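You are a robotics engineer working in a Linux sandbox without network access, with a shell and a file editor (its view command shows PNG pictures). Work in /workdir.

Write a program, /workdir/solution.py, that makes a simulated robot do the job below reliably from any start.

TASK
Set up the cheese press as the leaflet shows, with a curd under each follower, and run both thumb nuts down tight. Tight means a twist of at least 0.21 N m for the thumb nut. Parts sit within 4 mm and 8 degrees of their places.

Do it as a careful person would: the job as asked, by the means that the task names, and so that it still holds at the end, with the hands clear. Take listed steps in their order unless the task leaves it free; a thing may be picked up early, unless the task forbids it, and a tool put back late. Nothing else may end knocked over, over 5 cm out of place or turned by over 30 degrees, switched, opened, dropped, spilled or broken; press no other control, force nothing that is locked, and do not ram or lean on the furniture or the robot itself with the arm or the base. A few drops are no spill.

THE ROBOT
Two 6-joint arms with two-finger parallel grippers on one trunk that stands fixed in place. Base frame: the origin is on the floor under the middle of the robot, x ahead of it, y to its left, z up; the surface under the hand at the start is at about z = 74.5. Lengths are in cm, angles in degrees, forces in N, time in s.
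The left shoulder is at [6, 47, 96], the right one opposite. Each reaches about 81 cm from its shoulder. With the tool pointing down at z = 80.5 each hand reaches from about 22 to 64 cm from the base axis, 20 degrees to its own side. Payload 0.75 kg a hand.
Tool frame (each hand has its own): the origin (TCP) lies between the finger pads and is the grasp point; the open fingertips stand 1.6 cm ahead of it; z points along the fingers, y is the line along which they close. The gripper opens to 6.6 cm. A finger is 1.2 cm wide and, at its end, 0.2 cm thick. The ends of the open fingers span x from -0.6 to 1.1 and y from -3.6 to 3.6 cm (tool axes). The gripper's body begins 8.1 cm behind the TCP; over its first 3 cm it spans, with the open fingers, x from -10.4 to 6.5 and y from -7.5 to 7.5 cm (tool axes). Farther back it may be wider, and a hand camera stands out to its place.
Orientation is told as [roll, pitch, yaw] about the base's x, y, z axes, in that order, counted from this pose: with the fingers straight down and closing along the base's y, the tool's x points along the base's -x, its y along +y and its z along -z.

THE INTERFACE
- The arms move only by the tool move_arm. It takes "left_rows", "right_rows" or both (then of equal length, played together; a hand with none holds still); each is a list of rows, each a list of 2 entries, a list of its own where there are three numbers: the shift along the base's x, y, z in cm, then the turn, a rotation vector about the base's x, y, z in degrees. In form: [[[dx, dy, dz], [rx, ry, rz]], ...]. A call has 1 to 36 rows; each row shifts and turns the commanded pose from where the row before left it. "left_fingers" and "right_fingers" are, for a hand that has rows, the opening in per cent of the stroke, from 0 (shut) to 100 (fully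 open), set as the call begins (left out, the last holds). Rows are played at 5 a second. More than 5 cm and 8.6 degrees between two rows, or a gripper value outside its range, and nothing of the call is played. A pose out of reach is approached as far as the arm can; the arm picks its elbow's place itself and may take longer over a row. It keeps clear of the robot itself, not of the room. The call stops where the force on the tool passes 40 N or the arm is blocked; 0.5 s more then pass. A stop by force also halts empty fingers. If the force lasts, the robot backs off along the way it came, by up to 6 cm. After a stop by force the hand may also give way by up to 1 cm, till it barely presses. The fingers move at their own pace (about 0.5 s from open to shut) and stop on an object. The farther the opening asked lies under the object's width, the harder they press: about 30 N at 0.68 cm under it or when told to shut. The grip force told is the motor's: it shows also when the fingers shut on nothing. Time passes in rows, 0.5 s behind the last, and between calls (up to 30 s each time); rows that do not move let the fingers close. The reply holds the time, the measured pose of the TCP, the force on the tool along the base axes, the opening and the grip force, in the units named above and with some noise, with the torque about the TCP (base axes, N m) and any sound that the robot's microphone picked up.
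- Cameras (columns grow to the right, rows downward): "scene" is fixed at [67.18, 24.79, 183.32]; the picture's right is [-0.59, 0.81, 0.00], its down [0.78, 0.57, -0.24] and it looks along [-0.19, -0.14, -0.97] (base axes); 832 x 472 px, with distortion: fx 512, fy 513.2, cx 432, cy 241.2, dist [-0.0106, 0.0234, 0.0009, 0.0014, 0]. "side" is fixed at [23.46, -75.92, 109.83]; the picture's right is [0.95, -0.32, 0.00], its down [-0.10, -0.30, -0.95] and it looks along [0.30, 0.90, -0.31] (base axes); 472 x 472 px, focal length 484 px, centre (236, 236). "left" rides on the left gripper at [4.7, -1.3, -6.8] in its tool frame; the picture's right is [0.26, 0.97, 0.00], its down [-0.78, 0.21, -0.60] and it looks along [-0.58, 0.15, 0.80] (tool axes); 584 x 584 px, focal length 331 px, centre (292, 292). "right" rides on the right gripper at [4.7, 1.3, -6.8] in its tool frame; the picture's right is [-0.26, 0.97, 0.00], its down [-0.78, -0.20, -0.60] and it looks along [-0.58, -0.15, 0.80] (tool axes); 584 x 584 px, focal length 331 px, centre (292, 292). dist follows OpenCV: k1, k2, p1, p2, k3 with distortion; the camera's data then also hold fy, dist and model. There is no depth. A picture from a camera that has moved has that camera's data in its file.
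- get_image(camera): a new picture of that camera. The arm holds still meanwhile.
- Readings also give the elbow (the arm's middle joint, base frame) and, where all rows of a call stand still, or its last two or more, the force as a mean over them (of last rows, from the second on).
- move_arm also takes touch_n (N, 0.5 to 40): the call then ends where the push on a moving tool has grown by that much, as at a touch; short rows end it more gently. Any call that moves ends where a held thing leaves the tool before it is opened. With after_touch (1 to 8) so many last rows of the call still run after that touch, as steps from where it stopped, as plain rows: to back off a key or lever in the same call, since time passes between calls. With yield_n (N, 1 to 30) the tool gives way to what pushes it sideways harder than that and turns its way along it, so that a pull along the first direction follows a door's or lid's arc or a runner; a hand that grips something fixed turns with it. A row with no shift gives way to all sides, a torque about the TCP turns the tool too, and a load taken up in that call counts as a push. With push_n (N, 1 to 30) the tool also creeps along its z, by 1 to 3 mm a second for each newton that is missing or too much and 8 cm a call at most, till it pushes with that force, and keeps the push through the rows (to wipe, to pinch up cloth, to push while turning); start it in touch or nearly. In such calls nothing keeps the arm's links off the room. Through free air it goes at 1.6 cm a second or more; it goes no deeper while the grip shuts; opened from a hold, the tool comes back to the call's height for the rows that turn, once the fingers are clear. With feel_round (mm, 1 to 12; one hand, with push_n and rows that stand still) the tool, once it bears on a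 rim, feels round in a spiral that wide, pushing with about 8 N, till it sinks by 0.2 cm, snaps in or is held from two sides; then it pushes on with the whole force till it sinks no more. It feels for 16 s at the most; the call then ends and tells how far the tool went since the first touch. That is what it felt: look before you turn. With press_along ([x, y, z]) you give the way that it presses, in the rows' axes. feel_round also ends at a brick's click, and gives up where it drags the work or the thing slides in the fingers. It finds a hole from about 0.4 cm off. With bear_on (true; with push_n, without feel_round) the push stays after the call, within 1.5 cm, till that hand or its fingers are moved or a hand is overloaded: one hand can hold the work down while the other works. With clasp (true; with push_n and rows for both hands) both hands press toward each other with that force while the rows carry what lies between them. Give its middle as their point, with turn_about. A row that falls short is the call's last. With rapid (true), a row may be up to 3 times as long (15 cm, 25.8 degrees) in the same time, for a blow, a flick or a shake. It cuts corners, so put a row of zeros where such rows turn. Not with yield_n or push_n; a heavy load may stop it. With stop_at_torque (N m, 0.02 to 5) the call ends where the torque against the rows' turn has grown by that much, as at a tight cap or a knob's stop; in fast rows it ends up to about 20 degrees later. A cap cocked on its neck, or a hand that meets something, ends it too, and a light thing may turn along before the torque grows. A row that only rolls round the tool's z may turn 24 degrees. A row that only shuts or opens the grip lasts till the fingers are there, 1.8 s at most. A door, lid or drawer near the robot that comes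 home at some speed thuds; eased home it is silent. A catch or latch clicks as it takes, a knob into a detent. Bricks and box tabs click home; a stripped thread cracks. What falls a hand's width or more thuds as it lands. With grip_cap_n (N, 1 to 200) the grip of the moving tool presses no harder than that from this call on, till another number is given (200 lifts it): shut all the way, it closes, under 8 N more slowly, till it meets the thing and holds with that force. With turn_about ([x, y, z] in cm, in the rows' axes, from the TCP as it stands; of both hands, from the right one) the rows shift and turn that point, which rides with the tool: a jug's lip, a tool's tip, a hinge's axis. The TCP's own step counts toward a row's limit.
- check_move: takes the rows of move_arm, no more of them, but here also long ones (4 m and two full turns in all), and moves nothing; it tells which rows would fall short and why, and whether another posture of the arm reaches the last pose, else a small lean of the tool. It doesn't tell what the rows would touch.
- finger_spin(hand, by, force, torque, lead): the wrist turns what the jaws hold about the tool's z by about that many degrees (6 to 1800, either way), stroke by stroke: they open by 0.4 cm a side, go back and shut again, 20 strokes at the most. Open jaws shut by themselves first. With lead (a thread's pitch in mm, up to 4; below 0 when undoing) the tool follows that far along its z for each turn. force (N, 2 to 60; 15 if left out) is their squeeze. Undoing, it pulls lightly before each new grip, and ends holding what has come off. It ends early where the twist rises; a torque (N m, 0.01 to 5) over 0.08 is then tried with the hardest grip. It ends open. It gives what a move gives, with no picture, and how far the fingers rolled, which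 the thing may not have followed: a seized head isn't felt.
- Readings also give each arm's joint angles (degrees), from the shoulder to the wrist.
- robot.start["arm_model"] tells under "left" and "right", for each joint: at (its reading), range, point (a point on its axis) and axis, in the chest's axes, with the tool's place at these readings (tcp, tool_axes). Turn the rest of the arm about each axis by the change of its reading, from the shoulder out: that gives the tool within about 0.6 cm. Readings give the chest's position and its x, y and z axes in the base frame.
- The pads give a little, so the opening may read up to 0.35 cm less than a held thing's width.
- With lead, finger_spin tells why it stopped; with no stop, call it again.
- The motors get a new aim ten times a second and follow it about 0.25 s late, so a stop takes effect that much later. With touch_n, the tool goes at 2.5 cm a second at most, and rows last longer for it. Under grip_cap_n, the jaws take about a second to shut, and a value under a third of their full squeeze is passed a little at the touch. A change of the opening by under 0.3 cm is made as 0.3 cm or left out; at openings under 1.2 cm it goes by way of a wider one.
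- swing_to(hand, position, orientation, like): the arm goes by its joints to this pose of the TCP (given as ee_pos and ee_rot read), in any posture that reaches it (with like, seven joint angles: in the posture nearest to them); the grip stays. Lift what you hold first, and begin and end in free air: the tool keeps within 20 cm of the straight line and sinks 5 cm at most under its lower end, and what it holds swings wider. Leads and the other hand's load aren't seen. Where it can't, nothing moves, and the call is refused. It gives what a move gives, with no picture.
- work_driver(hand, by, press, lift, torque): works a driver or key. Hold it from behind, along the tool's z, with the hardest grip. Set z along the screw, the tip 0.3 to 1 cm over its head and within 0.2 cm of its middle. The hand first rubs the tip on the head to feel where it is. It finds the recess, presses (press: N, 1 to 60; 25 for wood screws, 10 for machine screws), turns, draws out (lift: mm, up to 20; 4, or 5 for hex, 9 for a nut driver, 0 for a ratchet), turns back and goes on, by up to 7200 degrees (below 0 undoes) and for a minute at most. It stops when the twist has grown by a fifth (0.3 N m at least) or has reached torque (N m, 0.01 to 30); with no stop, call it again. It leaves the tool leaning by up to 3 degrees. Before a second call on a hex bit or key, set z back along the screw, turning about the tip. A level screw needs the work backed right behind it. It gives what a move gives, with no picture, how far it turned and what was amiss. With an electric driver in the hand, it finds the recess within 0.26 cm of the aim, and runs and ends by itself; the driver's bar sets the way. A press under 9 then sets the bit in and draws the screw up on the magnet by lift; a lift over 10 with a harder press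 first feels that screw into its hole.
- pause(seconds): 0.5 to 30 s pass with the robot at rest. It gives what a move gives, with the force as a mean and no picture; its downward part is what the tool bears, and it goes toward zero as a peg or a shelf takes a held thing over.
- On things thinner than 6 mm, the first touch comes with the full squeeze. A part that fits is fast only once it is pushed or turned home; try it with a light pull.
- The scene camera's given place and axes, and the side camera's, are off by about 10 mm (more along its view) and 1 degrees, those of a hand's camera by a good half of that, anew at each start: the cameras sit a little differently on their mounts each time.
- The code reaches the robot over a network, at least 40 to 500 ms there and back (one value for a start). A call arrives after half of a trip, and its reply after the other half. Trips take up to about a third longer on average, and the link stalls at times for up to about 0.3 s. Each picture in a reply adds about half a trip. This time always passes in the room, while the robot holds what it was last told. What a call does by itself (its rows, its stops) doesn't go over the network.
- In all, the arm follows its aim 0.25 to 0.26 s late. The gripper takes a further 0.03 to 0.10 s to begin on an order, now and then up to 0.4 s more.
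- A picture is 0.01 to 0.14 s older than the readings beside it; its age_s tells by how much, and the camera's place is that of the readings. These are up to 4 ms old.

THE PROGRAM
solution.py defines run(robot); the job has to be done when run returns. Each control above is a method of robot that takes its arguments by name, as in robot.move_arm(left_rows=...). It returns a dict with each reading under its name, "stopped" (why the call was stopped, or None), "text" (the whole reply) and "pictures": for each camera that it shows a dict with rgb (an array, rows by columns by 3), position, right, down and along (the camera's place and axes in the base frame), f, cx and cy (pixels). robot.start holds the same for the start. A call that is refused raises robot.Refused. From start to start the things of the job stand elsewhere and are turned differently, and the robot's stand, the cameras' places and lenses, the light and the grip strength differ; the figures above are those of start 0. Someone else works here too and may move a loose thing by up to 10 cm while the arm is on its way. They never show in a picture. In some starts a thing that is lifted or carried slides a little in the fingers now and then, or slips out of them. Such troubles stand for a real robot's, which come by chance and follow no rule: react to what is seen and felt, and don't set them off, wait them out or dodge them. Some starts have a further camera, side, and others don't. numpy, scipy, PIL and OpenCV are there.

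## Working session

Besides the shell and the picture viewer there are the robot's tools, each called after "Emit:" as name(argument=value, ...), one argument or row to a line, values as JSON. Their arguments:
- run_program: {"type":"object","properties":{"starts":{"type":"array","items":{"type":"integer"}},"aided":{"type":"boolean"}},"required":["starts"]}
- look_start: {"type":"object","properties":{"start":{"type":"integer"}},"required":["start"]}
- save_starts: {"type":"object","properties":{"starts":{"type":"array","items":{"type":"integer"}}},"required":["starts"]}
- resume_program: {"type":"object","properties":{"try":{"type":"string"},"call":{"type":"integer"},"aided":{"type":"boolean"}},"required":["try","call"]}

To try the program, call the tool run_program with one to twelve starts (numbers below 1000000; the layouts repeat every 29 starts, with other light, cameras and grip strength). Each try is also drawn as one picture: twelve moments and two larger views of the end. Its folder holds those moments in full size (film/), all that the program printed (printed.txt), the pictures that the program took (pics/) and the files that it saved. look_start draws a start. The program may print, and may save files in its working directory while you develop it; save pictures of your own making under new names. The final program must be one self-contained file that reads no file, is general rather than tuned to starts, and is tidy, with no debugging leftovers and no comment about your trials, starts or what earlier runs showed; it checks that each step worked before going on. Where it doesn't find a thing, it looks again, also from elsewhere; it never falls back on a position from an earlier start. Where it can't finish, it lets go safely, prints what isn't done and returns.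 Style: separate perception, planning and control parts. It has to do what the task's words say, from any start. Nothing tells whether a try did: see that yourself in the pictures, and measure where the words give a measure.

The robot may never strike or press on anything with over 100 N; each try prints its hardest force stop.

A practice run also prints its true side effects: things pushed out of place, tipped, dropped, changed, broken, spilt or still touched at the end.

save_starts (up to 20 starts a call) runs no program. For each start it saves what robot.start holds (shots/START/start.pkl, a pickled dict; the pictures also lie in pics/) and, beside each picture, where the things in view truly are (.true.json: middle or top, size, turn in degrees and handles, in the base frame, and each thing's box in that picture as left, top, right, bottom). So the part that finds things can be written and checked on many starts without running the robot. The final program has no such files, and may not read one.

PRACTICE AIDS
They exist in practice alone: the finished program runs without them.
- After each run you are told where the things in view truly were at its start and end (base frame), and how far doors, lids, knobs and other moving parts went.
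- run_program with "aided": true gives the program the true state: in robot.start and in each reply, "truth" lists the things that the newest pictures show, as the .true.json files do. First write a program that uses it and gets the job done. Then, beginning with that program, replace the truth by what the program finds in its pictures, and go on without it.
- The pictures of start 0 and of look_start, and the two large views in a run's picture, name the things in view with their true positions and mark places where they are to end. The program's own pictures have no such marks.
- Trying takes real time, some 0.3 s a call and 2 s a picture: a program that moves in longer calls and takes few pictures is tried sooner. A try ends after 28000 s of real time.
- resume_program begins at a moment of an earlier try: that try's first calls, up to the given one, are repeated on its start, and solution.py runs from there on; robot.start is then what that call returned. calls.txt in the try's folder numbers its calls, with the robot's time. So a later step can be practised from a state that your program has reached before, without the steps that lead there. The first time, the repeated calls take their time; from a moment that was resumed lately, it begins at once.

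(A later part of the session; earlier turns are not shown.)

```bash
cd /workdir; grep NOTE runs/030_start12/dev.txt; cat exp/e31.py
```

```text
NOTE sign  1 h 1.2 cap 200 w 2.97 off [-0.08 -0.03  1.09] moved [ 0.2  0.1 -0.1]
NOTE sign  1 h 1.2 cap  12 w 2.95 off [0.2  0.2  1.06] moved [-0.2 -0.1 -0.1]
NOTE sign  1 h 0.5 cap 200 w 2.77 off [ 0.02 -0.03  0.5 ] moved [ 0.1  0.1 -0.1]
NOTE sign  1 h 0.5 cap  12 w 2.75 off [0.12 0.09 0.59] moved [ 0.  -0.1  0. ]
NOTE sign -1 h 1.2 cap 200 w 2.85 off [ 0.13 -0.14  1.14] moved [-0.1  0.   0. ]
NOTE sign -1 h 1.2 cap  12 w 2.90 off [-0.1  -0.15  1.31] moved [0.1 0.  0.1]
NOTE sign -1 h 0.5 cap 200 w 2.62 off [ 0.09 -0.15  0.37] moved [-0.2 -0.2  0.1]
NOTE sign -1 h 0.5 cap  12 w 2.71 off [-0.48 -0.16  0.6 ] moved [ 0.4 -0.1  0.1]
NOTE sign  1 h 1.2 cap 200 w 2.88 off [0.2  0.1  1.16] moved [-0.1  0.  -0.1]
NOTE sign  1 h 1.2 cap  12 w 3.04 off [ 0.04 -0.05  1.42] moved [ 0.1  0.1 -0.1]
NOTE sign  1 h 0.5 cap 200 w 2.71 off [ 0.14 -0.12  0.54] moved [ 0.2  0.  -0.1]
NOTE sign  1 h 0.5 cap  12 w 2.73 off [0.22 0.14 0.54] moved [-0.1  0.   0. ]
NOTE sign -1 h 1.2 cap 200 w 2.83 off [-0.27 -0.12  1.16] moved [0.1 0.  0. ]
NOTE sign -1 h 1.2 cap  12 w 2.86 off [-0.24 -0.12  1.2 ] moved [0.1 0.  0.1]
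NOTE sign -1 h 0.5 cap 200 w 2.71 off [-0.44 -0.14  0.56] moved [0.3 0.  0.1]
NOTE sign -1 h 0.5 cap  12 w 2.64 off [ 0.19 -0.13  0.34] moved [-0.4 -0.2  0.1]
NOTE sign  1 h 1.2 cap 200 w 2.90 off [0.1  0.13 1.18] moved [-0.1  0.  -0.1]
NOTE sign  1 h 1.2 cap  12 w 3.04 off [ 0.09 -0.02  1.44] moved [ 0.   0.  -0.1]
NOTE sign  1 h 0.5 cap 200 w 2.71 off [ 0.11 -0.06  0.41] moved [ 0.1  0.  -0.1]
NOTE sign  1 h 0.5 cap  12 w 2.71 off [0.16 0.02 0.47] moved [0.  0.1 0. ]
NOTE sign -1 h 1.2 cap 200 w 2.86 off [-0.29 -0.18  1.17] moved [ 0.1 -0.1  0. ]
NOTE sign -1 h 1.2 cap  12 w 2.86 off [-0.19 -0.08  1.26] moved [0.  0.  0.1]
NOTE sign -1 h 0.5 cap 200 w 2.70 off [-0.19 -0.12  0.53] moved [0.1 0.  0.1]
NOTE sign -1 h 0.5 cap  12 w 2.68 off [-0.11 -0.14  0.41] moved [0.1 0.  0.1]
NOTE sign  1 h 1.2 cap 200 w 2.86 off [0.11 0.11 1.09] moved [-0.1  0.  -0.1]
NOTE sign  1 h 1.2 cap  12 w 2.90 off [0.05 0.08 1.24] moved [-0.1  0.  -0.1]
NOTE sign  1 h 0.5 cap 200 w 2.70 off [0.19 0.   0.32] moved [ 0.1  0.  -0.1]
NOTE sign  1 h 0.5 cap  12 w 2.71 off [0.17 0.06 0.43] moved [0. 0. 0.]
NOTE sign -1 h 1.2 cap 200 w 2.88 off [-0.19 -0.13  1.21] moved [0.1 0.  0. ]
NOTE sign -1 h 1.2 cap  12 w 2.88 off [-0.1  -0.19  1.35] moved [ 0.  -0.1  0.1]
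NOTE sign -1 h 0.5 cap 200 w 2.71 off [-0.37 -0.12  0.6 ] moved [0.3 0.  0.1]
NOTE sign -1 h 0.5 cap  12 w 2.71 off [-0.22 -0.16  0.6 ] moved [-0.1 -0.1  0.1]

def experiment(job):
    w, rig = job.worker, job.rig
    arm = rig.arms[1]; out = []
    for y in (-30, -10, 0, 8, 14, 20):
        for z in (77, 83):
            for tilt in (0, 30):
                for roll in (0, 90, 150, -90):
                    poses = [arm.kinematics.facing(vec(x, y, z), tilt, roll) for x in range(34, 15, -1)]
                    at, rows = arm.command, []
                    for p in poses:
                        rows.append([(p.p - at.p).tolist(), rotation_vector(p.R @ at.R.T).tolist()]); at = p
                    try: text = rig.robot._r.check_move(right_rows=rows)["text"]
                    except Exception as e: text = "ERR " + str(e)
                    out.append((y, z, tilt, roll, text))
    _pickle.dump(out, open("probe.pkl", "wb"))
    seat = w.seats[-2]; nut = seat.part
    nut.pose = level_pose(nut.pose.p, nut.pose.yaw)
    take = plan_turning(rig.eyes, nut); arm = w.clear_way_for(take.eye); w.reach(take)
    def true():
        rig.look(arm)
        n = min((t for t in SPY.truth if 'nut' in t['name']), key=lambda t: norm(np.subtract(t['centre'], nut.middle)))
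        return vec(*n['centre'])
    last = true(); bias = nut.pose.p - last; home = last.copy()
    def follow(c, height):
        nut.pose = Pose(c + bias, nut.pose.R)
        goal = Pose(nut.pose.p + Z * height + np.clip(home - c, -0.1, 0.1) * (1, 1, 0), swing(arm.tool.axis, -Z) @ arm.tool.R)
        for _ in range(4):
            if norm(goal.p - arm.tool.p) > 0.2:
                rig.play({arm: [arm.told + arm.nudge(goal, np.zeros((1, 3)))]}, free=False)
    rig.roll(arm, -45, 5.2)
    for k in range(4):
        for sign in (1, -1):
            for height, cap in ((1.2, 200), (1.2, 12), (0.5, 200), (0.5, 12)):
                follow(last, height)
                rig.roll(arm, (-124 if sign > 0 else 144) - arm.told[5] if abs((-124 if sign > 0 else 144) - arm.told[5]) > 100 else 0.01, 5.2)
                rig.roll(arm, sign * 270, 0, 12); width = arm.opening; off = arm.tool.local(last + bias)
                rig.fingers([arm], 5.2, cap)
                c = true()
                dbg("NOTE sign %2d h %.1f cap %3d w %.2f off %s moved %s" % (sign, height, cap, width, off, c - last)); last = c
```

```bash
cd /workdir; cat src/00_geometry.py src/10_shapes.py
```

```text
"""Sets up the cheese press: pan, molds, curds, followers, bar, springs, thumb nuts.

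The file has five parts: geometry, perception, planning, control and the job itself.
Lengths are in cm, angles in degrees, places in the robot's base frame.
"""
import functools
import itertools

import cv2
import numpy as np
from scipy.interpolate import interp1d
from scipy.sparse import coo_matrix
from scipy.sparse.csgraph import connected_components
from scipy.spatial import ConvexHull
from scipy.spatial.distance import cdist
from scipy.spatial.transform import Rotation

# ======================================================================================
# GEOMETRY: poses, the arms' kinematics and the shapes of the parts
# ======================================================================================

X, Y, Z = np.eye(3)
HANDS = ("left", "right")
TABLE_Z = 74.5


def vec(*values):
    return np.array(values, float)


def norm(v):
    return np.linalg.norm(v, axis=-1)


def unit(v):
    return v / np.maximum(norm(v), 1e-9)[..., None]


def rotation(vector):
    """The matrix of a rotation vector."""
    return cv2.Rodrigues(np.radians(np.asarray(vector, float)))[0]


def rotation_vector(matrix):
    return Rotation.from_matrix(matrix).as_rotvec(degrees=True)


def angle_between(a, b):
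    return np.degrees(np.arccos(np.clip(unit(a) @ unit(b), -1, 1)))


def azimuth(v):
    return np.degrees(np.arctan2(v[1], v[0]))


def wrap(angle, period=360.0):
    return (angle + period / 2) % period - period / 2


def swing(a, b):
    """The shortest rotation that takes direction a to direction b."""
    axis = np.cross(a, b)
    if norm(axis) < 1e-6:
        axis = np.cross(a, X if abs(a[0]) < 0.8 else Y)
    return rotation(unit(axis) * angle_between(a, b))


class Pose:
    """A place p and a matrix R whose columns are the axes."""

    def __init__(self, p=(0, 0, 0), R=None):
        self.p = np.array(p, float)
        self.R = np.eye(3) if R is None else R

    def __matmul__(self, other):
        return Pose(self.p + self.R @ other.p, self.R @ other.R)

    def __call__(self, points):
        return np.asarray(points) @ self.R.T + self.p

    def inverse(self):
        return Pose(-self.p @ self.R, self.R.T)

    def local(self, points):
        return (np.asarray(points) - self.p) @ self.R

    def shifted(self, step):
        return Pose(self.p + step, self.R)

    def turned(self, vector, about=None):
        turn = rotation(vector)
        about = self.p if about is None else about
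        return Pose(about + turn @ (self.p - about), turn @ self.R)

    def backed(self, distance):
        return self.shifted(-distance * self.axis)

    def toward(self, other, share):
        turn = rotation(share * rotation_vector(other.R @ self.R.T))
        return Pose(self.p + share * (other.p - self.p), turn @ self.R)

    @property
    def axis(self):
        return self.R[:, 2]

    @property
    def yaw(self):
        return azimuth(self.R[:, 0])

    @property
    def tilt(self):
        return angle_between(self.axis, Z)


def level_pose(p, yaw=0.0):
    return Pose(p, rotation(Z * yaw))


class Kinematics:
    """One arm. Joints: waist, shoulder, elbow, forearm roll, wrist pitch, wrist roll."""

    UPPER_ARM, UPPER_BEND, FOREARM, HAND = 30.585, 11.227, 30.0, 20.0
    LOW = vec(-170, -60, 23, -160, 15, -168)
    HIGH = vec(170, 68, 150, 160, 120, 168)

    def __init__(self, shoulder):
        self.shoulder = np.array(shoulder, float)

    def links(self, q):
        """The elbow, the wrist's centre and the tool's pose."""
        waist = rotation(Z * q[0])
        elbow = self.shoulder + self.UPPER_ARM * (waist @ rotation(Y * (q[1] + self.UPPER_BEND)))[:, 2]
        forearm = waist @ rotation(Y * (q[1] + q[2]))
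        wrist = elbow + self.FOREARM * forearm[:, 2]
        R = forearm @ rotation(Z * q[3]) @ rotation(Y * q[4]) @ rotation(Z * q[5])
        return elbow, wrist, Pose(wrist + self.HAND * R[:, 2], R)

    def pose(self, q):
        return self.links(q)[2]

    def joints(self, pose):
        v = pose.p - self.HAND * pose.axis - self.shoulder
        a, b, d = self.UPPER_ARM, self.FOREARM, norm(v)
        to_wrist = np.degrees(np.arctan2(np.hypot(v[0], v[1]), v[2]))
        at_shoulder = np.degrees(np.arccos(np.clip((a * a + d * d - b * b) / (2 * a * d), -1, 1)))
        at_elbow = np.degrees(np.arccos(np.clip((d * d - a * a - b * b) / (2 * a * b), -1, 1)))
        q = [azimuth(v), to_wrist - at_shoulder - self.UPPER_BEND, at_elbow + self.UPPER_BEND]
        W = (rotation(Z * q[0]) @ rotation(Y * (q[1] + q[2]))).T @ pose.R
        wrist = np.arctan2(W[1, 2], W[0, 2]), np.arccos(np.clip(W[2, 2], -1, 1)), np.arctan2(W[2, 1], -W[2, 0])
        return np.r_[q, np.degrees(wrist)]

    @classmethod
    def leverage(cls, q):
        """How heavily the arm's own weight bears on each joint."""
        upper, fore, hand = np.sin(np.radians((q[1] + cls.UPPER_BEND, q[1] + q[2], q[1] + q[2] + q[4])))
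        return vec(0, upper + 0.5 * fore + 0.15 * hand, fore + 0.3 * hand, 0, hand, 0)

    def allows(self, q):
        return bool(np.all(q >= self.LOW) and np.all(q <= self.HIGH))

    def facing(self, p, tilt=0.0, roll=0.0, lean=0.0):
        """A tool pose at p: down, tilted away from the shoulder, leaned sideways, rolled."""
        R = rotation(Z * azimuth(p - self.shoulder)) @ rotation(Y * (180 - tilt))
        return Pose(p, R @ rotation(X * lean) @ rotation(Z * roll))


class Solid:
    """A solid with one outline (r, z) all round its core, which is a point or a rectangle.

    The outline runs outward along the underside, up the flank and inward over the top.
    """

    GRID, MARGIN = 0.04, 2.0

    def __init__(self, outline, core=(0, 0), at=(0, 0), lobes=0, lobe_depth=0.0):
        self.outline, self.core, self.at = np.array(outline, float), np.array(core, float), vec(*at, 0)
        self.lobes, self.lobe_depth = lobes, lobe_depth
        sides = np.diff(self.outline, axis=0)
        self.normals = unit(sides[:, ::-1] * [1, -1])
        self.low = vec(0, self.outline[:, 1].min() - self.MARGIN)
        self.high = self.outline.max(0) + self.MARGIN
        self.field = self.distance_field()

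    def distance_field(self):
        r, z = (np.arange(a, b + 2 * self.GRID, self.GRID) for a, b in zip(self.low, self.high))
        grid = np.stack(np.meshgrid(r, z, indexing="ij"), -1)
        nearest, inside = np.full(grid.shape[:2], np.inf), np.zeros(grid.shape[:2], bool)
        for a, b in zip(self.outline, np.roll(self.outline, -1, 0)):
            if a[0] + b[0] > 0 and norm(b - a) > 0:
                share = np.clip((grid - a) @ (b - a) / norm(b - a) ** 2, 0, 1)
                nearest = np.minimum(nearest, norm(grid - a - share[..., None] * (b - a)))
            if a[1] != b[1]:
                spans = (a[1] > grid[..., 1]) != (b[1] > grid[..., 1])
                inside ^= spans & (grid[..., 0] < a[0] + (grid[..., 1] - a[1]) * (b[0] - a[0]) / (b[1] - a[1]))
        return np.where(inside, -nearest, nearest).astype(np.float32)

    def waviness(self, angle):
        return 1 - self.lobe_depth * np.abs(np.sin(self.lobes * angle / 2)) ** 1.4

    def distance(self, points):
        """The distance of points from the surface, negative inside."""
        x, y = (np.maximum(np.abs(points[..., i] - self.at[i]) - self.core[i], 0) for i in (0, 1))
        r, z = np.sqrt(x * x + y * y), points[..., 2]
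        if self.lobes:
            r = r / self.waviness(np.arctan2(y, x))
        near_r, near_z = np.minimum(r, self.high[0]), np.clip(z, self.low[1], self.high[1])
        cell = (near_r / self.GRID + 0.5).astype(int), ((near_z - self.low[1]) / self.GRID + 0.5).astype(int)
        return self.field[cell] + np.maximum(r - near_r, np.abs(z - near_z))

    def rim(self, r, z, spacing):
        """Points round the solid at one place of its outline, with outward and tangent directions."""
        if self.core.any():
            points, outward = [], []
            for out, along in ((X, Y), (-X, Y), (Y, X), (-Y, X)):
                half, across = self.core @ along[:2], self.core @ np.abs(out[:2])
                count = max(3, int(2 * half / spacing))
                steps = ((np.arange(count) + 0.5) * 2 / count - 1) * half
                points.append(steps[:, None] * along + (across + r) * out)
                outward.append(np.tile(out, (count, 1)))
            points, outward = np.vstack(points), np.vstack(outward)
            return points + self.at + z * Z, outward, np.cross(Z, outward)
        count = max(10, int(2 * np.pi * r / spacing)) if not self.lobes else 6 * self.lobes
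        angle = (np.arange(count) + 0.5) * 2 * np.pi / count
        outward = np.c_[np.cos(angle), np.sin(angle), 0 * angle]
        points = r * self.waviness(angle)[:, None] * outward
        return points + self.at + z * Z, outward, unit(np.roll(points, -1, 0) - np.roll(points, 1, 0))

    def creases(self, spacing):
        """For each corner of the outline: points, tangents, both faces' normals and the bend."""
        for (r, z), a, b in zip(self.outline[1:-1], self.normals, self.normals[1:]):
            points, outward, tangents = self.rim(r, z, spacing)
            bend = np.degrees(np.arctan2(a[0] * b[1] - a[1] * b[0], a @ b))
            yield points, tangents, a[0] * outward + a[1] * Z, b[0] * outward + b[1] * Z, np.full(len(points), bend)

    def flanks(self, spacing):
        """Places of the outline that can form a silhouette: rows of centre, r and normal."""
        for a, b, normal in zip(self.outline, self.outline[1:], self.normals):
            if normal[0] > 0.3 and not self.core.any() and not self.lobes:
                count = int(norm(b - a) / spacing + 0.5)
                for share in (np.arange(count) + 0.5) / max(count, 1):
                    r, z = a + share * (b - a)
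                    yield *(self.at + z * Z), r, *normal


class Shape:
    """A part: solids in a frame whose origin is the middle of its underside."""

    def __init__(self, solids, spacing, marks=()):
        self.solids = solids
        creases = [crease for solid in [*solids, *marks] for crease in solid.creases(spacing)]
        self.points, self.tangents, self.before, self.after, self.bend = map(np.concatenate, zip(*creases))
        self.flanks = np.array([row for solid in solids for row in solid.flanks(min(spacing, 0.5))]).reshape(-1, 6)
        self.height = max(solid.outline[:, 1].max() for solid in solids)
        self.middle = Z * self.height / 2
        self.radius = norm(self.points - self.middle).max()
        self.skin = np.vstack([solid.rim(r, z, 0.7)[0] for solid in solids for a, b in zip(solid.outline, solid.outline[1:])
                               for r, z in np.linspace(a, b, int(norm(b - a) / 0.7) + 1, endpoint=False)])

    def distance(self, points):
        return np.min([solid.distance(points) for solid in self.solids], axis=0)

    def edges(self, eye):
        """Points and tangents of the edges that face an eye; some may lie behind other faces."""
        a, b = (np.einsum("ni,ni->n", normal, unit(eye - self.points)) > 0.02 for normal in (self.before, self.after))
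        shown = np.where(self.bend > 30, a | b, np.where(self.bend < -30, a & b, (a != b) & (self.bend > 0)))
        points, tangents = [self.points[shown]], [self.tangents[shown]]
        centre, (r, out, up) = self.flanks[:, :3], self.flanks[:, 3:].T
        to_eye = eye - centre
        cosine = (r - up * to_eye[:, 2] / out) / np.maximum(norm(to_eye[:, :2]), 1e-6)
        for side in (-1, 1):
            angle = np.arctan2(to_eye[:, 1], to_eye[:, 0]) + side * np.arccos(np.clip(cosine, -1, 1))
            outward = np.c_[np.cos(angle), np.sin(angle), 0 * angle]
            points.append((centre + r[:, None] * outward)[np.abs(cosine) < 0.95])
            tangents.append((out[:, None] * Z - up[:, None] * outward)[np.abs(cosine) < 0.95])
        return np.vstack(points), np.vstack(tangents)


class Squashed(Shape):
    """A shape that is scaled along its axes."""

    def __init__(self, shape, scale):
        super().__init__(shape.solids, 0.3)
        self.scale = vec(*scale)

    def distance(self, points):
        return super().distance(points / self.scale)

    def edges(self, eye):
        return [self.scale * part for part in super().edges(eye / self.scale)]


def block(length, width, z0, z1, at=(0, 0), corner=0.1):
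    return Solid([(0, z0), (corner, z0), (corner, z1), (0, z1)], (length / 2 - corner, width / 2 - corner), at)


def bore(radius, at=(0, 0), depth=1.6):
    return Solid([(radius + 0.2, depth), (radius, depth), (radius, 0), (radius + 0.2, 0)], at=at)


ENDS = (-1, 1)
DECK, COLLAR_LOW, COLLAR_TOP, ROD_TOP, ROD_X, RING_X = 2.48, 10.4, 11.17, 17.6, 9.7, 3.69
PAN_FLOOR, MOLD_FLOOR = 0.34, 0.46
ROD = [(0, DECK), (0.68, DECK), (0.68, DECK + 0.7), (0.38, DECK + 0.7), (0.38, COLLAR_LOW), (1.0, COLLAR_LOW),
       (1.0, COLLAR_TOP), (0.38, COLLAR_TOP), (0.38, ROD_TOP - 0.1), (0.29, ROD_TOP), (0, ROD_TOP)]
PEG = [(0, DECK), (0.375, DECK), (0.375, DECK + 0.62), (0.15, DECK + 0.92), (0, DECK + 0.92)]
PEG_PLACES = [(a * x, b * y) for x, y in ((8.29, 2.8), (5.5, 4.99)) for a in ENDS for b in ENDS]
RING = [(3.47, PAN_FLOOR), (3.47, 1.2), (3.34, 1.2), (3.16, 1.0), (3.16, PAN_FLOOR)]
TRAY = [(0, 0), (0.4, 0), (0.56, 0.2), (0.56, 1.63), (0.4, 1.63), (0.4, PAN_FLOOR), (0, PAN_FLOOR)]
ROUND, OBLONG = 0, 180


class Kind:
    """What is known of a part before it is seen.

    period is the turn about its axis that leaves it as it was (0: any). tone and its spread are
    the colour that it shows at the height core. leans are the tilts in which it may come to rest.
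    """

    def __init__(self, name, count, shape, period, core=0.0, tone=None, spread=None, leans=(0,), reversible=False):
        self.name, self.count, self.shape, self.period, self.reversible = name, count, shape, period, reversible
        self.core, self.tone, self.spread, self.leans = Z * core, tone, spread, leans

    def attitudes(self):
        """The ways in which it may be turned at rest, as closely spaced as a search needs them."""
        if self.period >= OBLONG:
            return [rotation(Z * yaw) @ rotation(X * lean) for yaw in np.arange(0, self.period, 45 / min(self.shape.radius, 14))
                    for lean in self.leans]
        return [rotation(Z * yaw) @ rotation(X * lean) for lean in self.leans
                for yaw in range(0, 360 if lean % 180 else 1, 45 if lean > 30 else 60)]

    def resting_poses(self):
        """Poses at x = y = 0: on the table, on a board or half on it."""
        lifts = (0,) if self.shape.radius > 14 else (0, 0.5, 1) if self.shape.radius < 10 else (0, 0.9, 1.8)
        return [Pose([*-(R @ self.shape.middle)[:2], TABLE_Z + lift - (self.shape.skin @ R[2]).min()], R)
                for R in self.attitudes() for lift in lifts]

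    def symmetries(self, step=15, flips=True):
        """Poses, in its own frame, in which it looks the same."""
        turns = [level_pose(0 * Z, yaw) for yaw in range(0, 360, self.period or step)]
        over = Pose(Z * self.shape.height, rotation(X * 180))
        return turns + [over @ turn for turn in turns if flips and self.reversible]

    def nearest(self, pose, like):
        """Of the poses that look like pose, the one that is turned most like another."""
        pose = max((pose @ turn for turn in self.symmetries()), key=lambda same: np.trace(same.R @ like.R.T))
        return pose if self.period else Pose(pose.p, swing(like.axis, pose.axis) @ like.R)

    def squared(self, pose):
        """A pose that looks the same, is right way up if that is free, and has its y level if that is."""
        return self.nearest(pose, level_pose(pose.p, azimuth(pose.axis)).turned(np.cross(Z, pose.axis) * 60))


BASE = Kind("base", 1, Shape([block(23.42, 12.92, 0.47, DECK)] + [Solid(ROD, at=(end * ROD_X, 0)) for end in ENDS]
                             + [Solid(PEG, at=place) for place in PEG_PLACES], 0.6),
            OBLONG, 2.0, (0.15, 0.35, 5.3), (0.08, 0.12, 0.3))
BOARD = Kind("board", 2, Shape([block(26.9, 27.9, 0, 1.0)], 1.2), OBLONG, 1.0, (0.18, 0.36, 4.9), (0.2, 0.3, 1.0))
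RESTS = Kind("bar's rests", 1, Shape([block(1.0, 5.3, 1.0, 1.7, at=(end * 6, 10.3)) for end in ENDS], 1.2), 360)
PINS = Kind("springs' pins", 1, Shape([block(0.7, 0.7, 1.0, 2.4, at=(10, y)) for y in (-2, -9)], 1.2), 360)
LEAFLET = Kind("leaflet", 1, Shape([block(42, 29.7, 0, 0.3, at=(0, 11))], 1.5), 360, 0.15, (0.05, 0.1, 5.4), (0.1, 0.12, 0.4), (60,))
PAN = Kind("whey pan", 1, Shape([Solid(TRAY, (7.14, 3.86))] + [Solid(RING, at=(end * RING_X, 0)) for end in ENDS], 0.7),
           OBLONG, 0.3, (0.07, 0.09, 4.95), (0.07, 0.1, 0.4))
MOLD = Kind("mold", 2, Shape([Solid([(0, 0), (2.8, 0), (3.1, 0.32), (3.1, 6), (2.79, 6), (2.8, MOLD_FLOOR), (0, MOLD_FLOOR)])], 0.45),
            ROUND, 3.0, (0.14, 0.21, 4.6), (0.08, 0.11, 0.45), (0, 14, 90))
CURD = Kind("curd", 2, Shape([Solid([(0, 0), (2.34, 0), (2.61, 0.52), (2.64, 2), (2.61, 3.48), (2.34, 4), (0, 4)])], 0.3),
            ROUND, 2.0, (0.04, 0.17, 5.4), (0.07, 0.15, 0.25), (0, 18, 90), reversible=True)
SQUEEZED_CURD = Kind("curd", 2, Squashed(CURD.shape, (1, 0.88, 1)), ROUND, reversible=True)
FOLLOWER = Kind("follower", 2, Shape([Solid([(0, 0), (2.6, 0), (2.75, 0.15), (2.75, 0.88), (2.66, 1.0), (1.3, 1.0), (1.3, 4.33),
                                             (1.15, 4.5), (0, 4.5)])], 0.35),
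                ROUND, 0.8, (0.38, 0.62, 4.6), (0.14, 0.2, 0.45), (0, 17, 112))
BAR = Kind("bar", 1, Shape([block(23.4, 3.38, 0, 1.6)], 0.6, marks=[bore(0.48, (end * ROD_X, 0)) for end in ENDS]),
           OBLONG, 0.8, (0.48, 0.43, 4.4), (0.22, 0.25, 0.4), reversible=True)
SPRING = Kind("spring", 2, Shape([Solid([(0.92, 1.5), (0.92, 2.7), (0.98, 3), (0.44, 3), (0.44, 0), (0.98, 0), (0.92, 0.3), (0.92, 1.5)])], 0.15),
              ROUND, 1.5, (-0.25, -0.41, 4.25), (0.15, 0.17, 0.45), (0, 90), reversible=True)
NUT = Kind("thumb nut", 2, Shape([Solid([(0, 0.56), (1.59, 0.56), (1.59, 1.6), (0, 1.6)], lobes=8, lobe_depth=0.096),
                                  Solid([(0, 0), (0.8, 0), (0.8, 0.9), (0, 0.9)])], 0.2, marks=[bore(0.44)]),
           45, 0.8, (0.13, 0.11, 3.75), (0.1, 0.11, 0.45), (0, 20, 45, 180))
KINDS = (BASE, BOARD, LEAFLET, PAN, MOLD, CURD, FOLLOWER, BAR, SPRING, NUT)


def box_points(low, high, spacing):
    grid = np.stack(np.meshgrid(*[np.linspace(a, b, int((b - a) / spacing) + 2) for a, b in zip(low, high)]), -1).reshape(-1, 3)
    return grid[np.any((grid == low) | (grid == high), axis=1)]


class Hand:
    """The gripper in the tool frame: two wedge fingers, the rail with its cameras, the wrist."""

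    TIP, PAD_X, OPEN = 1.6, 0.3, 6.6
    DOWN = np.diag([-1.0, 1, -1])
    SECTIONS = np.array([(-7.2, -2.4, 2.4, 0.7, 3.4), (-5.3, -3.0, 3.0, 0.55, 3.0), (-2.7, -2.05, 2.05, 0.35, 2.5), (TIP, -0.2, 0.9, 0, 0.2)])
    FINGER = np.array([point for z, x0, x1, y0, y1 in interp1d(SECTIONS[:, 0], SECTIONS, axis=0)(TIP - np.linspace(0, 2.96, 14) ** 2)
                       for point in box_points((x0, y0, z), (x1, y1, z), 0.9)[::2]])
    FINGER_FACES = ConvexHull([(x, y, z) for z, x0, x1, y0, y1 in SECTIONS for x in (x0, x1) for y in (y0, y1)]).equations
    BOXES = np.array([((-3.5, -7.5, -11), (3.5, 7.5, -7.2)), ((3.5, -3, -9.5), (6.5, 3, -6.3)),
                      ((-12.5, -3, -15), (-3.5, 3, -9.3)), ((-4, -4, -22), (4, 4, -11))])
    BODY = np.vstack([box_points(low, high, 1.3) for low, high in BOXES])
    SHAPE = Shape([block(*(high - low)[:2], low[2], high[2], (low + high)[:2] / 2) for low, high in BOXES] + [block(5, 11, -7.2, TIP)], 2)

    @classmethod
    def points(cls, opening):
        """Points all over the hand, and the room that each of them needs."""
        finger = cls.FINGER + Y * opening / 2
        points = np.vstack([finger, finger * (1, -1, 1), cls.BODY])
        return points, np.minimum(0.08 + 0.085 * (cls.TIP - points[:, 2]), 0.75)

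    @classmethod
    def hides(cls, eye, points, opening, margin=0.12):
        """Which points, given in the tool frame, lie behind a finger for this eye."""
        hidden = np.zeros(len(points), bool)
        for side in ENDS:
            mirror, root = vec(1, side, 1), Y * opening / 2
            start, rays = eye * mirror - root, (points - eye) * mirror
            speed = rays @ cls.FINGER_FACES[:, :3].T
            time = (margin - cls.FINGER_FACES @ [*start, 1]) / np.where(np.abs(speed) < 1e-9, 1e-9, speed)
            enter, leave = np.where(speed < 0, time, 0).max(1), np.where(speed >= 0, time, 1).min(1)
            hidden |= np.maximum(enter, 0) < np.minimum(leave, 1)
        return hidden


GRIPPER = Kind("hand", 2, Hand.SHAPE, 360)
```

```bash
cd /workdir; cat src/20_calibration.py src/25_fit.py
```

```text
# ======================================================================================
# PERCEPTION
# ======================================================================================

def told_camera(picture):
    """The pose of a picture's camera as the robot tells it."""
    axes = np.array([picture["right"], picture["down"], picture["along"]], float).T
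    return Pose(picture["position"], Rotation.from_matrix(axes).as_matrix())


class View:
    """A hand camera's picture. The camera's axes are x right, y down, z along."""

    def __init__(self, picture, eye, opening):
        self.rgb = np.asarray(picture["rgb"])
        self.f = vec(picture["f"], picture.get("fy", picture["f"]))
        self.centre = vec(picture["cx"], picture["cy"]) - 0.5
        self.size = vec(self.rgb.shape[1], self.rgb.shape[0])
        self.lens = np.c_[np.diag([*self.f, 0])[:, :2], [*self.centre, 1]]
        if np.any(picture.get("dist", 0)):
            self.rgb = cv2.undistort(self.rgb, self.lens, np.asarray(picture["dist"], float))
        self.eye, self.opening = eye, opening
        self.joints = eye.kinematics.joints(told_camera(picture) @ eye.told_mount.inverse())
        self.locate()

    def locate(self):
        """Works out where the tool and the camera truly were."""
        self.tool = self.eye.tool(self.joints)
        self.camera = self.tool @ self.eye.mount
        return self.camera

    def project(self, points):
        """Pixels of points; those behind the camera land far outside the picture."""
        local = self.camera.local(points)
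        return local[..., :2] / np.maximum(local[..., 2:], 1e-3) * self.f + self.centre

    def inside(self, pixels, margin=0.0):
        return np.all((pixels >= margin) & (pixels <= self.size - 1 - margin), axis=-1)

    def behind_fingers(self, points):
        return Hand.hides(self.tool.local(self.camera.p), self.tool.local(points), self.opening)

    def shows(self, points):
        return self.inside(self.project(points), 4) & ~self.behind_fingers(points)

    def flatten(self, image, corner, cell, size):
        """An image of this view laid on the level plane through corner; rows are y, columns x."""
        to_pixels = self.lens @ self.camera.R.T @ np.c_[cell * X, cell * Y, corner - self.camera.p]
        flat = cv2.warpPerspective(image, to_pixels, size, flags=cv2.INTER_LINEAR | cv2.WARP_INVERSE_MAP)
        flat[to_pixels[2, 0] * np.arange(size[0]) + to_pixels[2, 1] * np.arange(size[1])[:, None] < -to_pixels[2, 2]] = 0
        return flat


class HandEye:
    """How one arm's true joints, camera mount and stand differ from what its motors tell."""

    SPREAD = vec(2, 1, 1, 5, 3, 3, 0.6, 0.6, 0.8, 0.6, 0.6, 0.6, 0.1, 0.1, 0.1)

    def __init__(self, kinematics, told_mount):
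        self.kinematics, self.told_mount = kinematics, told_mount
        self.errors = np.zeros(len(self.SPREAD))
        self.stand = Pose()

    def joint_error(self, q):
        """Offsets of the joints, and the sag of three of them under the arm's weight."""
        shoulder, elbow, wrist = self.errors[12:]
        return self.errors[:6] + vec(0, shoulder, elbow, 0, wrist, 0) * Kinematics.leverage(q)

    def tool(self, told_joints):
        return self.stand @ self.kinematics.pose(told_joints + self.joint_error(told_joints))

    def told_joints(self, tool):
        """The joint readings at which the tool truly has this pose."""
        q = self.kinematics.joints(self.stand.inverse() @ tool)
        return q - self.joint_error(q - self.errors[:6])

    @property
    def mount(self):
        """The camera's true pose in the tool frame."""
        return Pose(self.told_mount.p + self.errors[6:9], rotation(self.errors[9:12]) @ self.told_mount.R)


def table_features(view, scale=10, extent=42):
    """Texture points of a view laid flat on the table: rays (camera axes) and descriptors."""
    corner = vec(*(view.camera.p + 0.4 * extent * view.camera.axis)[:2] - extent, TABLE_Z)
    flat = view.flatten(view.rgb, corner, 1 / scale, (2 * extent * scale,) * 2)
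    lit = cv2.erode((cv2.blur(flat.max(2), (7, 7)) > 45).astype(np.uint8), np.ones((13, 13)))
    sift, grey = cv2.SIFT_create(2000, contrastThreshold=0.01), cv2.cvtColor(flat, cv2.COLOR_RGB2GRAY)
    keys = list({key.pt: key for key in sift.detect(grey, lit) if key.size < 14}.values())
    for key in keys:
        key.angle = 0
    keys, found = sift.compute(grey, keys)
    if not keys:
        return np.zeros((0, 3)), np.zeros((0, 128), np.float32)
    places = corner + np.c_[(np.array([key.pt for key in keys]) - 0.25) / scale, np.zeros(len(keys))]
    return unit(view.camera.local(places)), unit(np.sqrt(found))


def match_pair(a, b, cameras, doubt):
    """Indices of the texture points that two views share, if the cameras are off by doubt at most."""
    (rays_a, looks_a), (rays_b, looks_b) = a, b
    world = [rays @ camera.R.T for rays, camera in zip((rays_a, rays_b), cameras)]
    places = [camera.p + w * (TABLE_Z + 0.5 - camera.p[2]) / w[:, 2:] for w, camera in zip(world, cameras)]
    i, j = np.nonzero(cdist(*places) < doubt + 2)
    apart = np.abs(unit(np.cross(world[0][i], world[1][j])) @ (cameras[0].p - cameras[1].p))
    i, j = i[apart < doubt], j[apart < doubt]
    if len(i) < 30:
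        return i[:0], j[:0]
    likeness = np.zeros((len(rays_a), len(rays_b)), np.float32)
    likeness[i, j] = (looks_a @ looks_b.T)[i, j]
    rows, best = np.arange(len(rays_a)), likeness.argmax(1)
    top, mutual = likeness[rows, best], likeness.argmax(0)[best] == rows
    likeness[rows, best] = 0
    i = np.flatnonzero(mutual & (top > 0.9) & (1 - top < 0.62 * (1 - likeness.max(1))))
    j = best[i]
    if len(i) >= 10:
        flat = [rays[:, :2] / rays[:, 2:] for rays in (rays_a[i], rays_b[j])]
        agree = cv2.findEssentialMat(*flat, np.eye(3), cv2.RANSAC, 0.999, 0.003)[1]
        if agree is not None and agree.sum() >= max(10, 0.4 * len(i)):
            return i[agree[:, 0] > 0], j[agree[:, 0] > 0]
    return i[:0], j[:0]


def match_views(features, cameras, doubts):
    """Tracks of texture points over the views: for each ray its view, its track, its direction."""
    first = np.cumsum([0] + [len(rays) for rays, _ in features])
    links = [np.zeros((2, 0), int)]
    for a, b in itertools.combinations(range(len(features)), 2):
        if doubts[a, b] > 0:
            links.append(np.array(match_pair(features[a], features[b], (cameras[a], cameras[b]), doubts[a, b])) + first[[a, b], None])
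    links = np.hstack(links)
    track_of = connected_components(coo_matrix((np.ones(links.shape[1]), links), (first[-1],) * 2), directed=False)[1]
    view_of = np.repeat(np.arange(len(features)), np.diff(first))
    seen = np.bincount(track_of)
    seen_apart = np.bincount(np.unique(np.c_[track_of, view_of], axis=0)[:, 0])
    keep = (seen[track_of] >= 2) & (seen == seen_apart)[track_of]
    return view_of[keep], np.unique(track_of[keep], return_inverse=True)[1], np.vstack([rays for rays, _ in features])[keep]


def triangulate(origins, rays, track_of):
    """The point nearest to each track's rays, and how well the rays' spread fixes it."""
    across = np.eye(3) - rays[:, :, None] * rays[:, None, :]
    A, b = np.zeros((track_of.max() + 1, 3, 3)), np.zeros((track_of.max() + 1, 3))
    np.add.at(A, track_of, across)
    np.add.at(b, track_of, np.einsum("nij,nj->ni", across, origins))
    return np.linalg.solve(A + 1e-9 * np.eye(3), b[..., None])[..., 0], A


def levelling(points):
    """The small motion that lays the table's texture points at the table's height."""
    points = points[np.abs(points[:, 2] - TABLE_Z) < 2]
    lifts, best = np.arange(-1, 1, 0.02), (-np.inf, Pose())
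    for roll, pitch in itertools.product(np.arange(-0.6, 0.61, 0.05), repeat=2):
        tilt = Pose().turned([roll, pitch, 0], vec(45, 0, TABLE_Z))
        height = tilt(points)[:, 2] + lifts[:, None] - TABLE_Z
        on_table, on_boards = (np.exp(-((height - z) / 0.13) ** 2).sum(1) for z in (0, BOARD.shape.height))
        score = on_table + 0.7 * on_boards - (height < -0.3).sum(1) - 20 * (roll ** 2 + pitch ** 2)
        if score.max() > best[0]:
            best = score.max(), tilt.shifted(Z * lifts[score.argmax()])
    return best[1]


def adjust(eyes, views, tracks, first_scale):
    """Sets the eyes' errors so that the rays of each track meet.

    Returns each ray's miss in pixels and the points that are well fixed.
    """
    view_of, track_of, rays = tracks
    spread = np.tile(HandEye.SPREAD, len(eyes))

    def misses(errors):
        for eye, own in zip(eyes, errors.reshape(len(eyes), -1)):
            eye.errors = own.copy()
        cameras = [view.locate() for view in views]
        origins = np.array([c.p for c in cameras])[view_of]
        world = np.einsum("nij,nj->ni", np.array([c.R for c in cameras])[view_of], rays)
        points, firmness = triangulate(origins, world, track_of)
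        return (unit(points[track_of] - origins) - world) * views[0].f[0], points, firmness

    def residuals(errors, trust):
        return np.r_[(misses(errors)[0] * trust[track_of, None]).ravel(), 1.5 * errors / spread]

    errors = np.concatenate([eye.errors for eye in eyes])
    for scale in np.r_[np.geomspace(first_scale, 0.6, 8), 0.6]:
        miss, points, firmness = misses(errors)
        worst = np.zeros(len(points))
        np.maximum.at(worst, track_of, norm(miss))
        trust = (np.linalg.eigvalsh(firmness)[:, 0] > 0.02) / (1 + (worst / scale) ** 2)
        now = residuals(errors, trust)
        slopes = np.array([(residuals(errors + 0.01 * e, trust) - now) / 0.01 for e in np.eye(len(errors))])
        errors = errors - np.linalg.solve(slopes @ slopes.T, slopes @ now)
    miss, points, _ = misses(errors)
    return norm(miss), points[trust > 0.2]


def calibrate(views):
    """Finds the errors of the views' HandEyes: the rays to each texture point meet, the table is level.

    Returns how many sound points the cameras share, or 0 if the rays do not meet.
    """
    eyes = list(dict.fromkeys(view.eye for view in views))
    owner = np.array([eyes.index(view.eye) for view in views])
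    same, features = owner[:, None] == owner, [table_features(view) for view in views]
    for within, across, scale in ((7, 0, 15), (0.3, 6, 25), (0.25, 0.25, 2)):
        tracks = match_views(features, [view.camera for view in views], np.where(same, within, across))
        if len(tracks[0]) < 200:
            return 0
        miss, points = adjust(eyes, views, tracks, scale)
    stand = levelling(points) @ eyes[0].stand
    for eye in eyes:
        eye.stand = stand
    for view in views:
        view.locate()
    sound = [set(tracks[1][(owner[tracks[0]] == k) & (miss < 1)]) for k in range(len(eyes))]
    return len(set.intersection(*sound)) if np.median(miss) < 0.8 else 0


class Thing:
    """A part of some kind at a pose."""

    def __init__(self, kind, pose):
        self.kind, self.shape, self.pose = kind, kind.shape, pose

    @property
    def middle(self):
        return self.pose(self.shape.middle)

    def distance(self, points):
        return self.shape.distance(self.pose.local(points))

    def gap(self, other):
        """How far apart two things are; negative if they cut into each other."""
        return min(a.distance(b.pose(b.shape.skin)).min() for a, b in ((self, other), (other, self)))

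    def hides(self, eye, points, flare=0.0):
        """Which points lie behind this thing for the eye, or within an angle, flare (radians), of its outline."""
        rays = unit(eye - points)
        passing = np.einsum("ni,ni->n", self.middle - points, rays)
        near = np.flatnonzero(norm(points + np.maximum(passing, 0)[:, None] * rays - self.middle) < self.shape.radius)
        hidden = np.zeros(len(points), bool)
        if len(near):
            first = np.maximum(passing[near] - self.shape.radius, 0.12)
            last = np.minimum(passing[near] + self.shape.radius, norm(eye - points[near]))
            steps = first[:, None] + np.maximum(last - first, 0)[:, None] * np.linspace(0, 1, 28) ** 1.5
            gaps = self.distance(points[near, None] + steps[..., None] * rays[near, None])
            hidden[near] = np.any(gaps < flare * np.minimum(steps, 9) - 0.025, axis=1)
        return hidden


def visible_edges(view, thing, others):
    """The thing's edge points and tangents, in its own frame, that the view shows."""
    points, tangents = thing.shape.edges(thing.pose.local(view.camera.p))
    world = thing.pose(points)
    keep = np.flatnonzero(view.shows(world))
    for blocker in [thing, *others]:
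        keep = keep[~blocker.hides(view.camera.p, world[keep], 0.03 * (blocker is not thing))]
    return points[keep], tangents[keep]


def find_edges(view, pixels, tangents, reach):
    """For each pixel, how far along its normal the likeliest edge lies, and how clear it is (0 to 1)."""
    normals = tangents[:, ::-1] * [1, -1]
    offsets = np.arange(-int(2 * reach) - 2, int(2 * reach) + 3)
    line = pixels[:, None] + offsets[:, None] * normals[:, None]
    places = np.concatenate([line + along * tangents[:, None] for along in (-1.3, 0, 1.3)]).astype(np.float32)
    colours = cv2.remap(view.rgb, places, None, cv2.INTER_LINEAR, borderMode=cv2.BORDER_REPLICATE)
    colours = colours.reshape(3, len(pixels), -1, 3).mean(0, dtype=np.float32)
    slope = norm(colours[:, 2:] - colours[:, :-2])
    before, here, after = slope[:, :-2], slope[:, 1:-1], slope[:, 2:]
    places = offsets[2:-2] + 0.5 * (after - before) / np.maximum(2 * here - before - after, 1e-3)
    clear = np.where((here >= before) & (here >= after), here ** 2 / (here ** 2 + 35.0 ** 2), 0)
    best = np.argmax(clear * np.exp(-0.5 * (np.clip(places, -50, 50) / reach) ** 2), axis=1)
    rows = np.arange(len(pixels))
    return np.where(clear[rows, best] > 0, places[rows, best], 0), clear[rows, best], normals


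COMPASS = np.array([rotation(Z * yaw) @ X for yaw in range(0, 180, 30)])


class Guess:
    """A pose that is expected, and how far a point of the part, the pivot, may shift and turn from it along some axes."""

    def __init__(self, pose, shift, turn, pivot, axes=np.eye(3)):
        self.pose, self.pivot, self.doubt = pose, pivot, 2 * np.max(shift)
        self.scale = np.kron(np.eye(2), axes.T) / np.r_[np.ones(3) * shift, np.ones(3) * turn][:, None]

    @classmethod
    def vague(cls, kind, pose, doubt):
        """For a part that may lie anyhow near a pose; the base at least stands flat on the table."""
        turn = np.degrees(doubt / kind.shape.radius)
        if kind is BASE:
            return cls(level_pose([*pose.p[:2], TABLE_Z], pose.yaw), (doubt, doubt, 0.25), (0.4, 0.4, turn), kind.shape.middle)
        return cls(pose, doubt, turn, kind.shape.middle)

    @classmethod
    def resting(cls, thing, doubt):
        """For a thing that stands where it was seen or put, give or take doubt."""
        turn = min(np.degrees(doubt / 2 / thing.shape.radius), 4)
        tilt = 0.25 if thing.kind is BASE else min(turn, 2)
        return cls(thing.pose, (doubt / 2, doubt / 2, min(doubt / 2, 0.15)), (tilt, tilt, turn), thing.shape.middle)

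    @classmethod
    def held(cls, thing, tool):
        """For a thing between the pads, along which it may slide and turn."""
        return cls(thing.pose, (0.15, 0.08, 0.15), (1.5, 2, 1), thing.pose.local(tool.p), tool.R)

    def departure(self, pose):
        return self.scale @ np.r_[pose(self.pivot) - self.pose(self.pivot), rotation_vector(pose.R @ self.pose.R.T)]

    def surprise(self, pose):
        """How much more support a pose needs than the expected one."""
        return min(0.03 * np.log1p(self.departure(pose) ** 2).sum(), 0.28)


def fit(kind, pose, views, others=(), doubt=0.8, guess=None):
    """Moves a part until its edges lie on those of the pictures.

    doubt is how far off it may be at first. Returns the pose and its support: the share of its
    edges that the pictures bear out, for the direction of edges where that is least. With a
    guess, which draws the part toward it, a direction without any edges does not count.
    """
    prior = guess or Guess.vague(kind, pose, 2 * doubt + 0.4)
    reaches = np.geomspace(doubt, 0.03, 4 + int(2.2 * np.log2(doubt / 0.03)))
    for step, reach in enumerate(reaches):
        if step % 4 == 0:
            seen = [(view, *visible_edges(view, Thing(kind, pose), others)) for view in views]
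            seen = [entry for entry in seen if len(entry[1]) > 3]
        if not seen:
            return pose, 0.0
        pivot, slopes, misses, weights, agree = pose(prior.pivot), [], [], [], []
        for view, points, tangents in seen:
            world = pose(points)
            pixels, *nudged = view.project(world + 0.01 * np.r_[[0 * X], np.eye(3)][:, None])
            gradient = (np.stack(nudged, -1) - pixels[..., None]) / 0.01
            pixels_per_cm = view.f[0] / np.median(norm(world - view.camera.p))
            width = np.clip(reach * pixels_per_cm, 1.0, 14)
            miss, clear, normals = find_edges(view, pixels, unit(np.einsum("nij,nj->ni", gradient, tangents @ pose.R.T)), width)
            push = np.einsum("ni,nij->nj", normals, gradient)
            slopes.append(np.c_[push, np.radians(np.cross(world - pivot, push))] / width)
            misses.append(miss / width)
            weights.append(clear)
            agree.append(clear * np.exp(-0.5 * (miss / max(1.2, 0.04 * pixels_per_cm)) ** 2))
        slopes, misses, weights, agree = np.vstack(slopes), *map(np.concatenate, (misses, weights, agree))
        stiffness, change = (1 + len(misses) / 25) * prior.scale.T, np.zeros(6)
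        for _ in range(3):
            trust = weights / (1 + ((misses - slopes @ change) / 0.7) ** 2) ** 2
            change = np.linalg.solve((slopes.T * trust) @ slopes + stiffness @ prior.scale,
                                     slopes.T @ (trust * misses) - stiffness @ prior.departure(pose))
        pose = pose.turned(change[3:], pivot).shifted(change[:3])
    ways, unseen = (unit(slopes[:, :3]) @ COMPASS.T) ** 4, 0.02 * len(agree) + 2
    return pose, ((agree @ ways + unseen * agree.mean() * bool(guess)) / (ways.sum(0) + unseen)).min()
```

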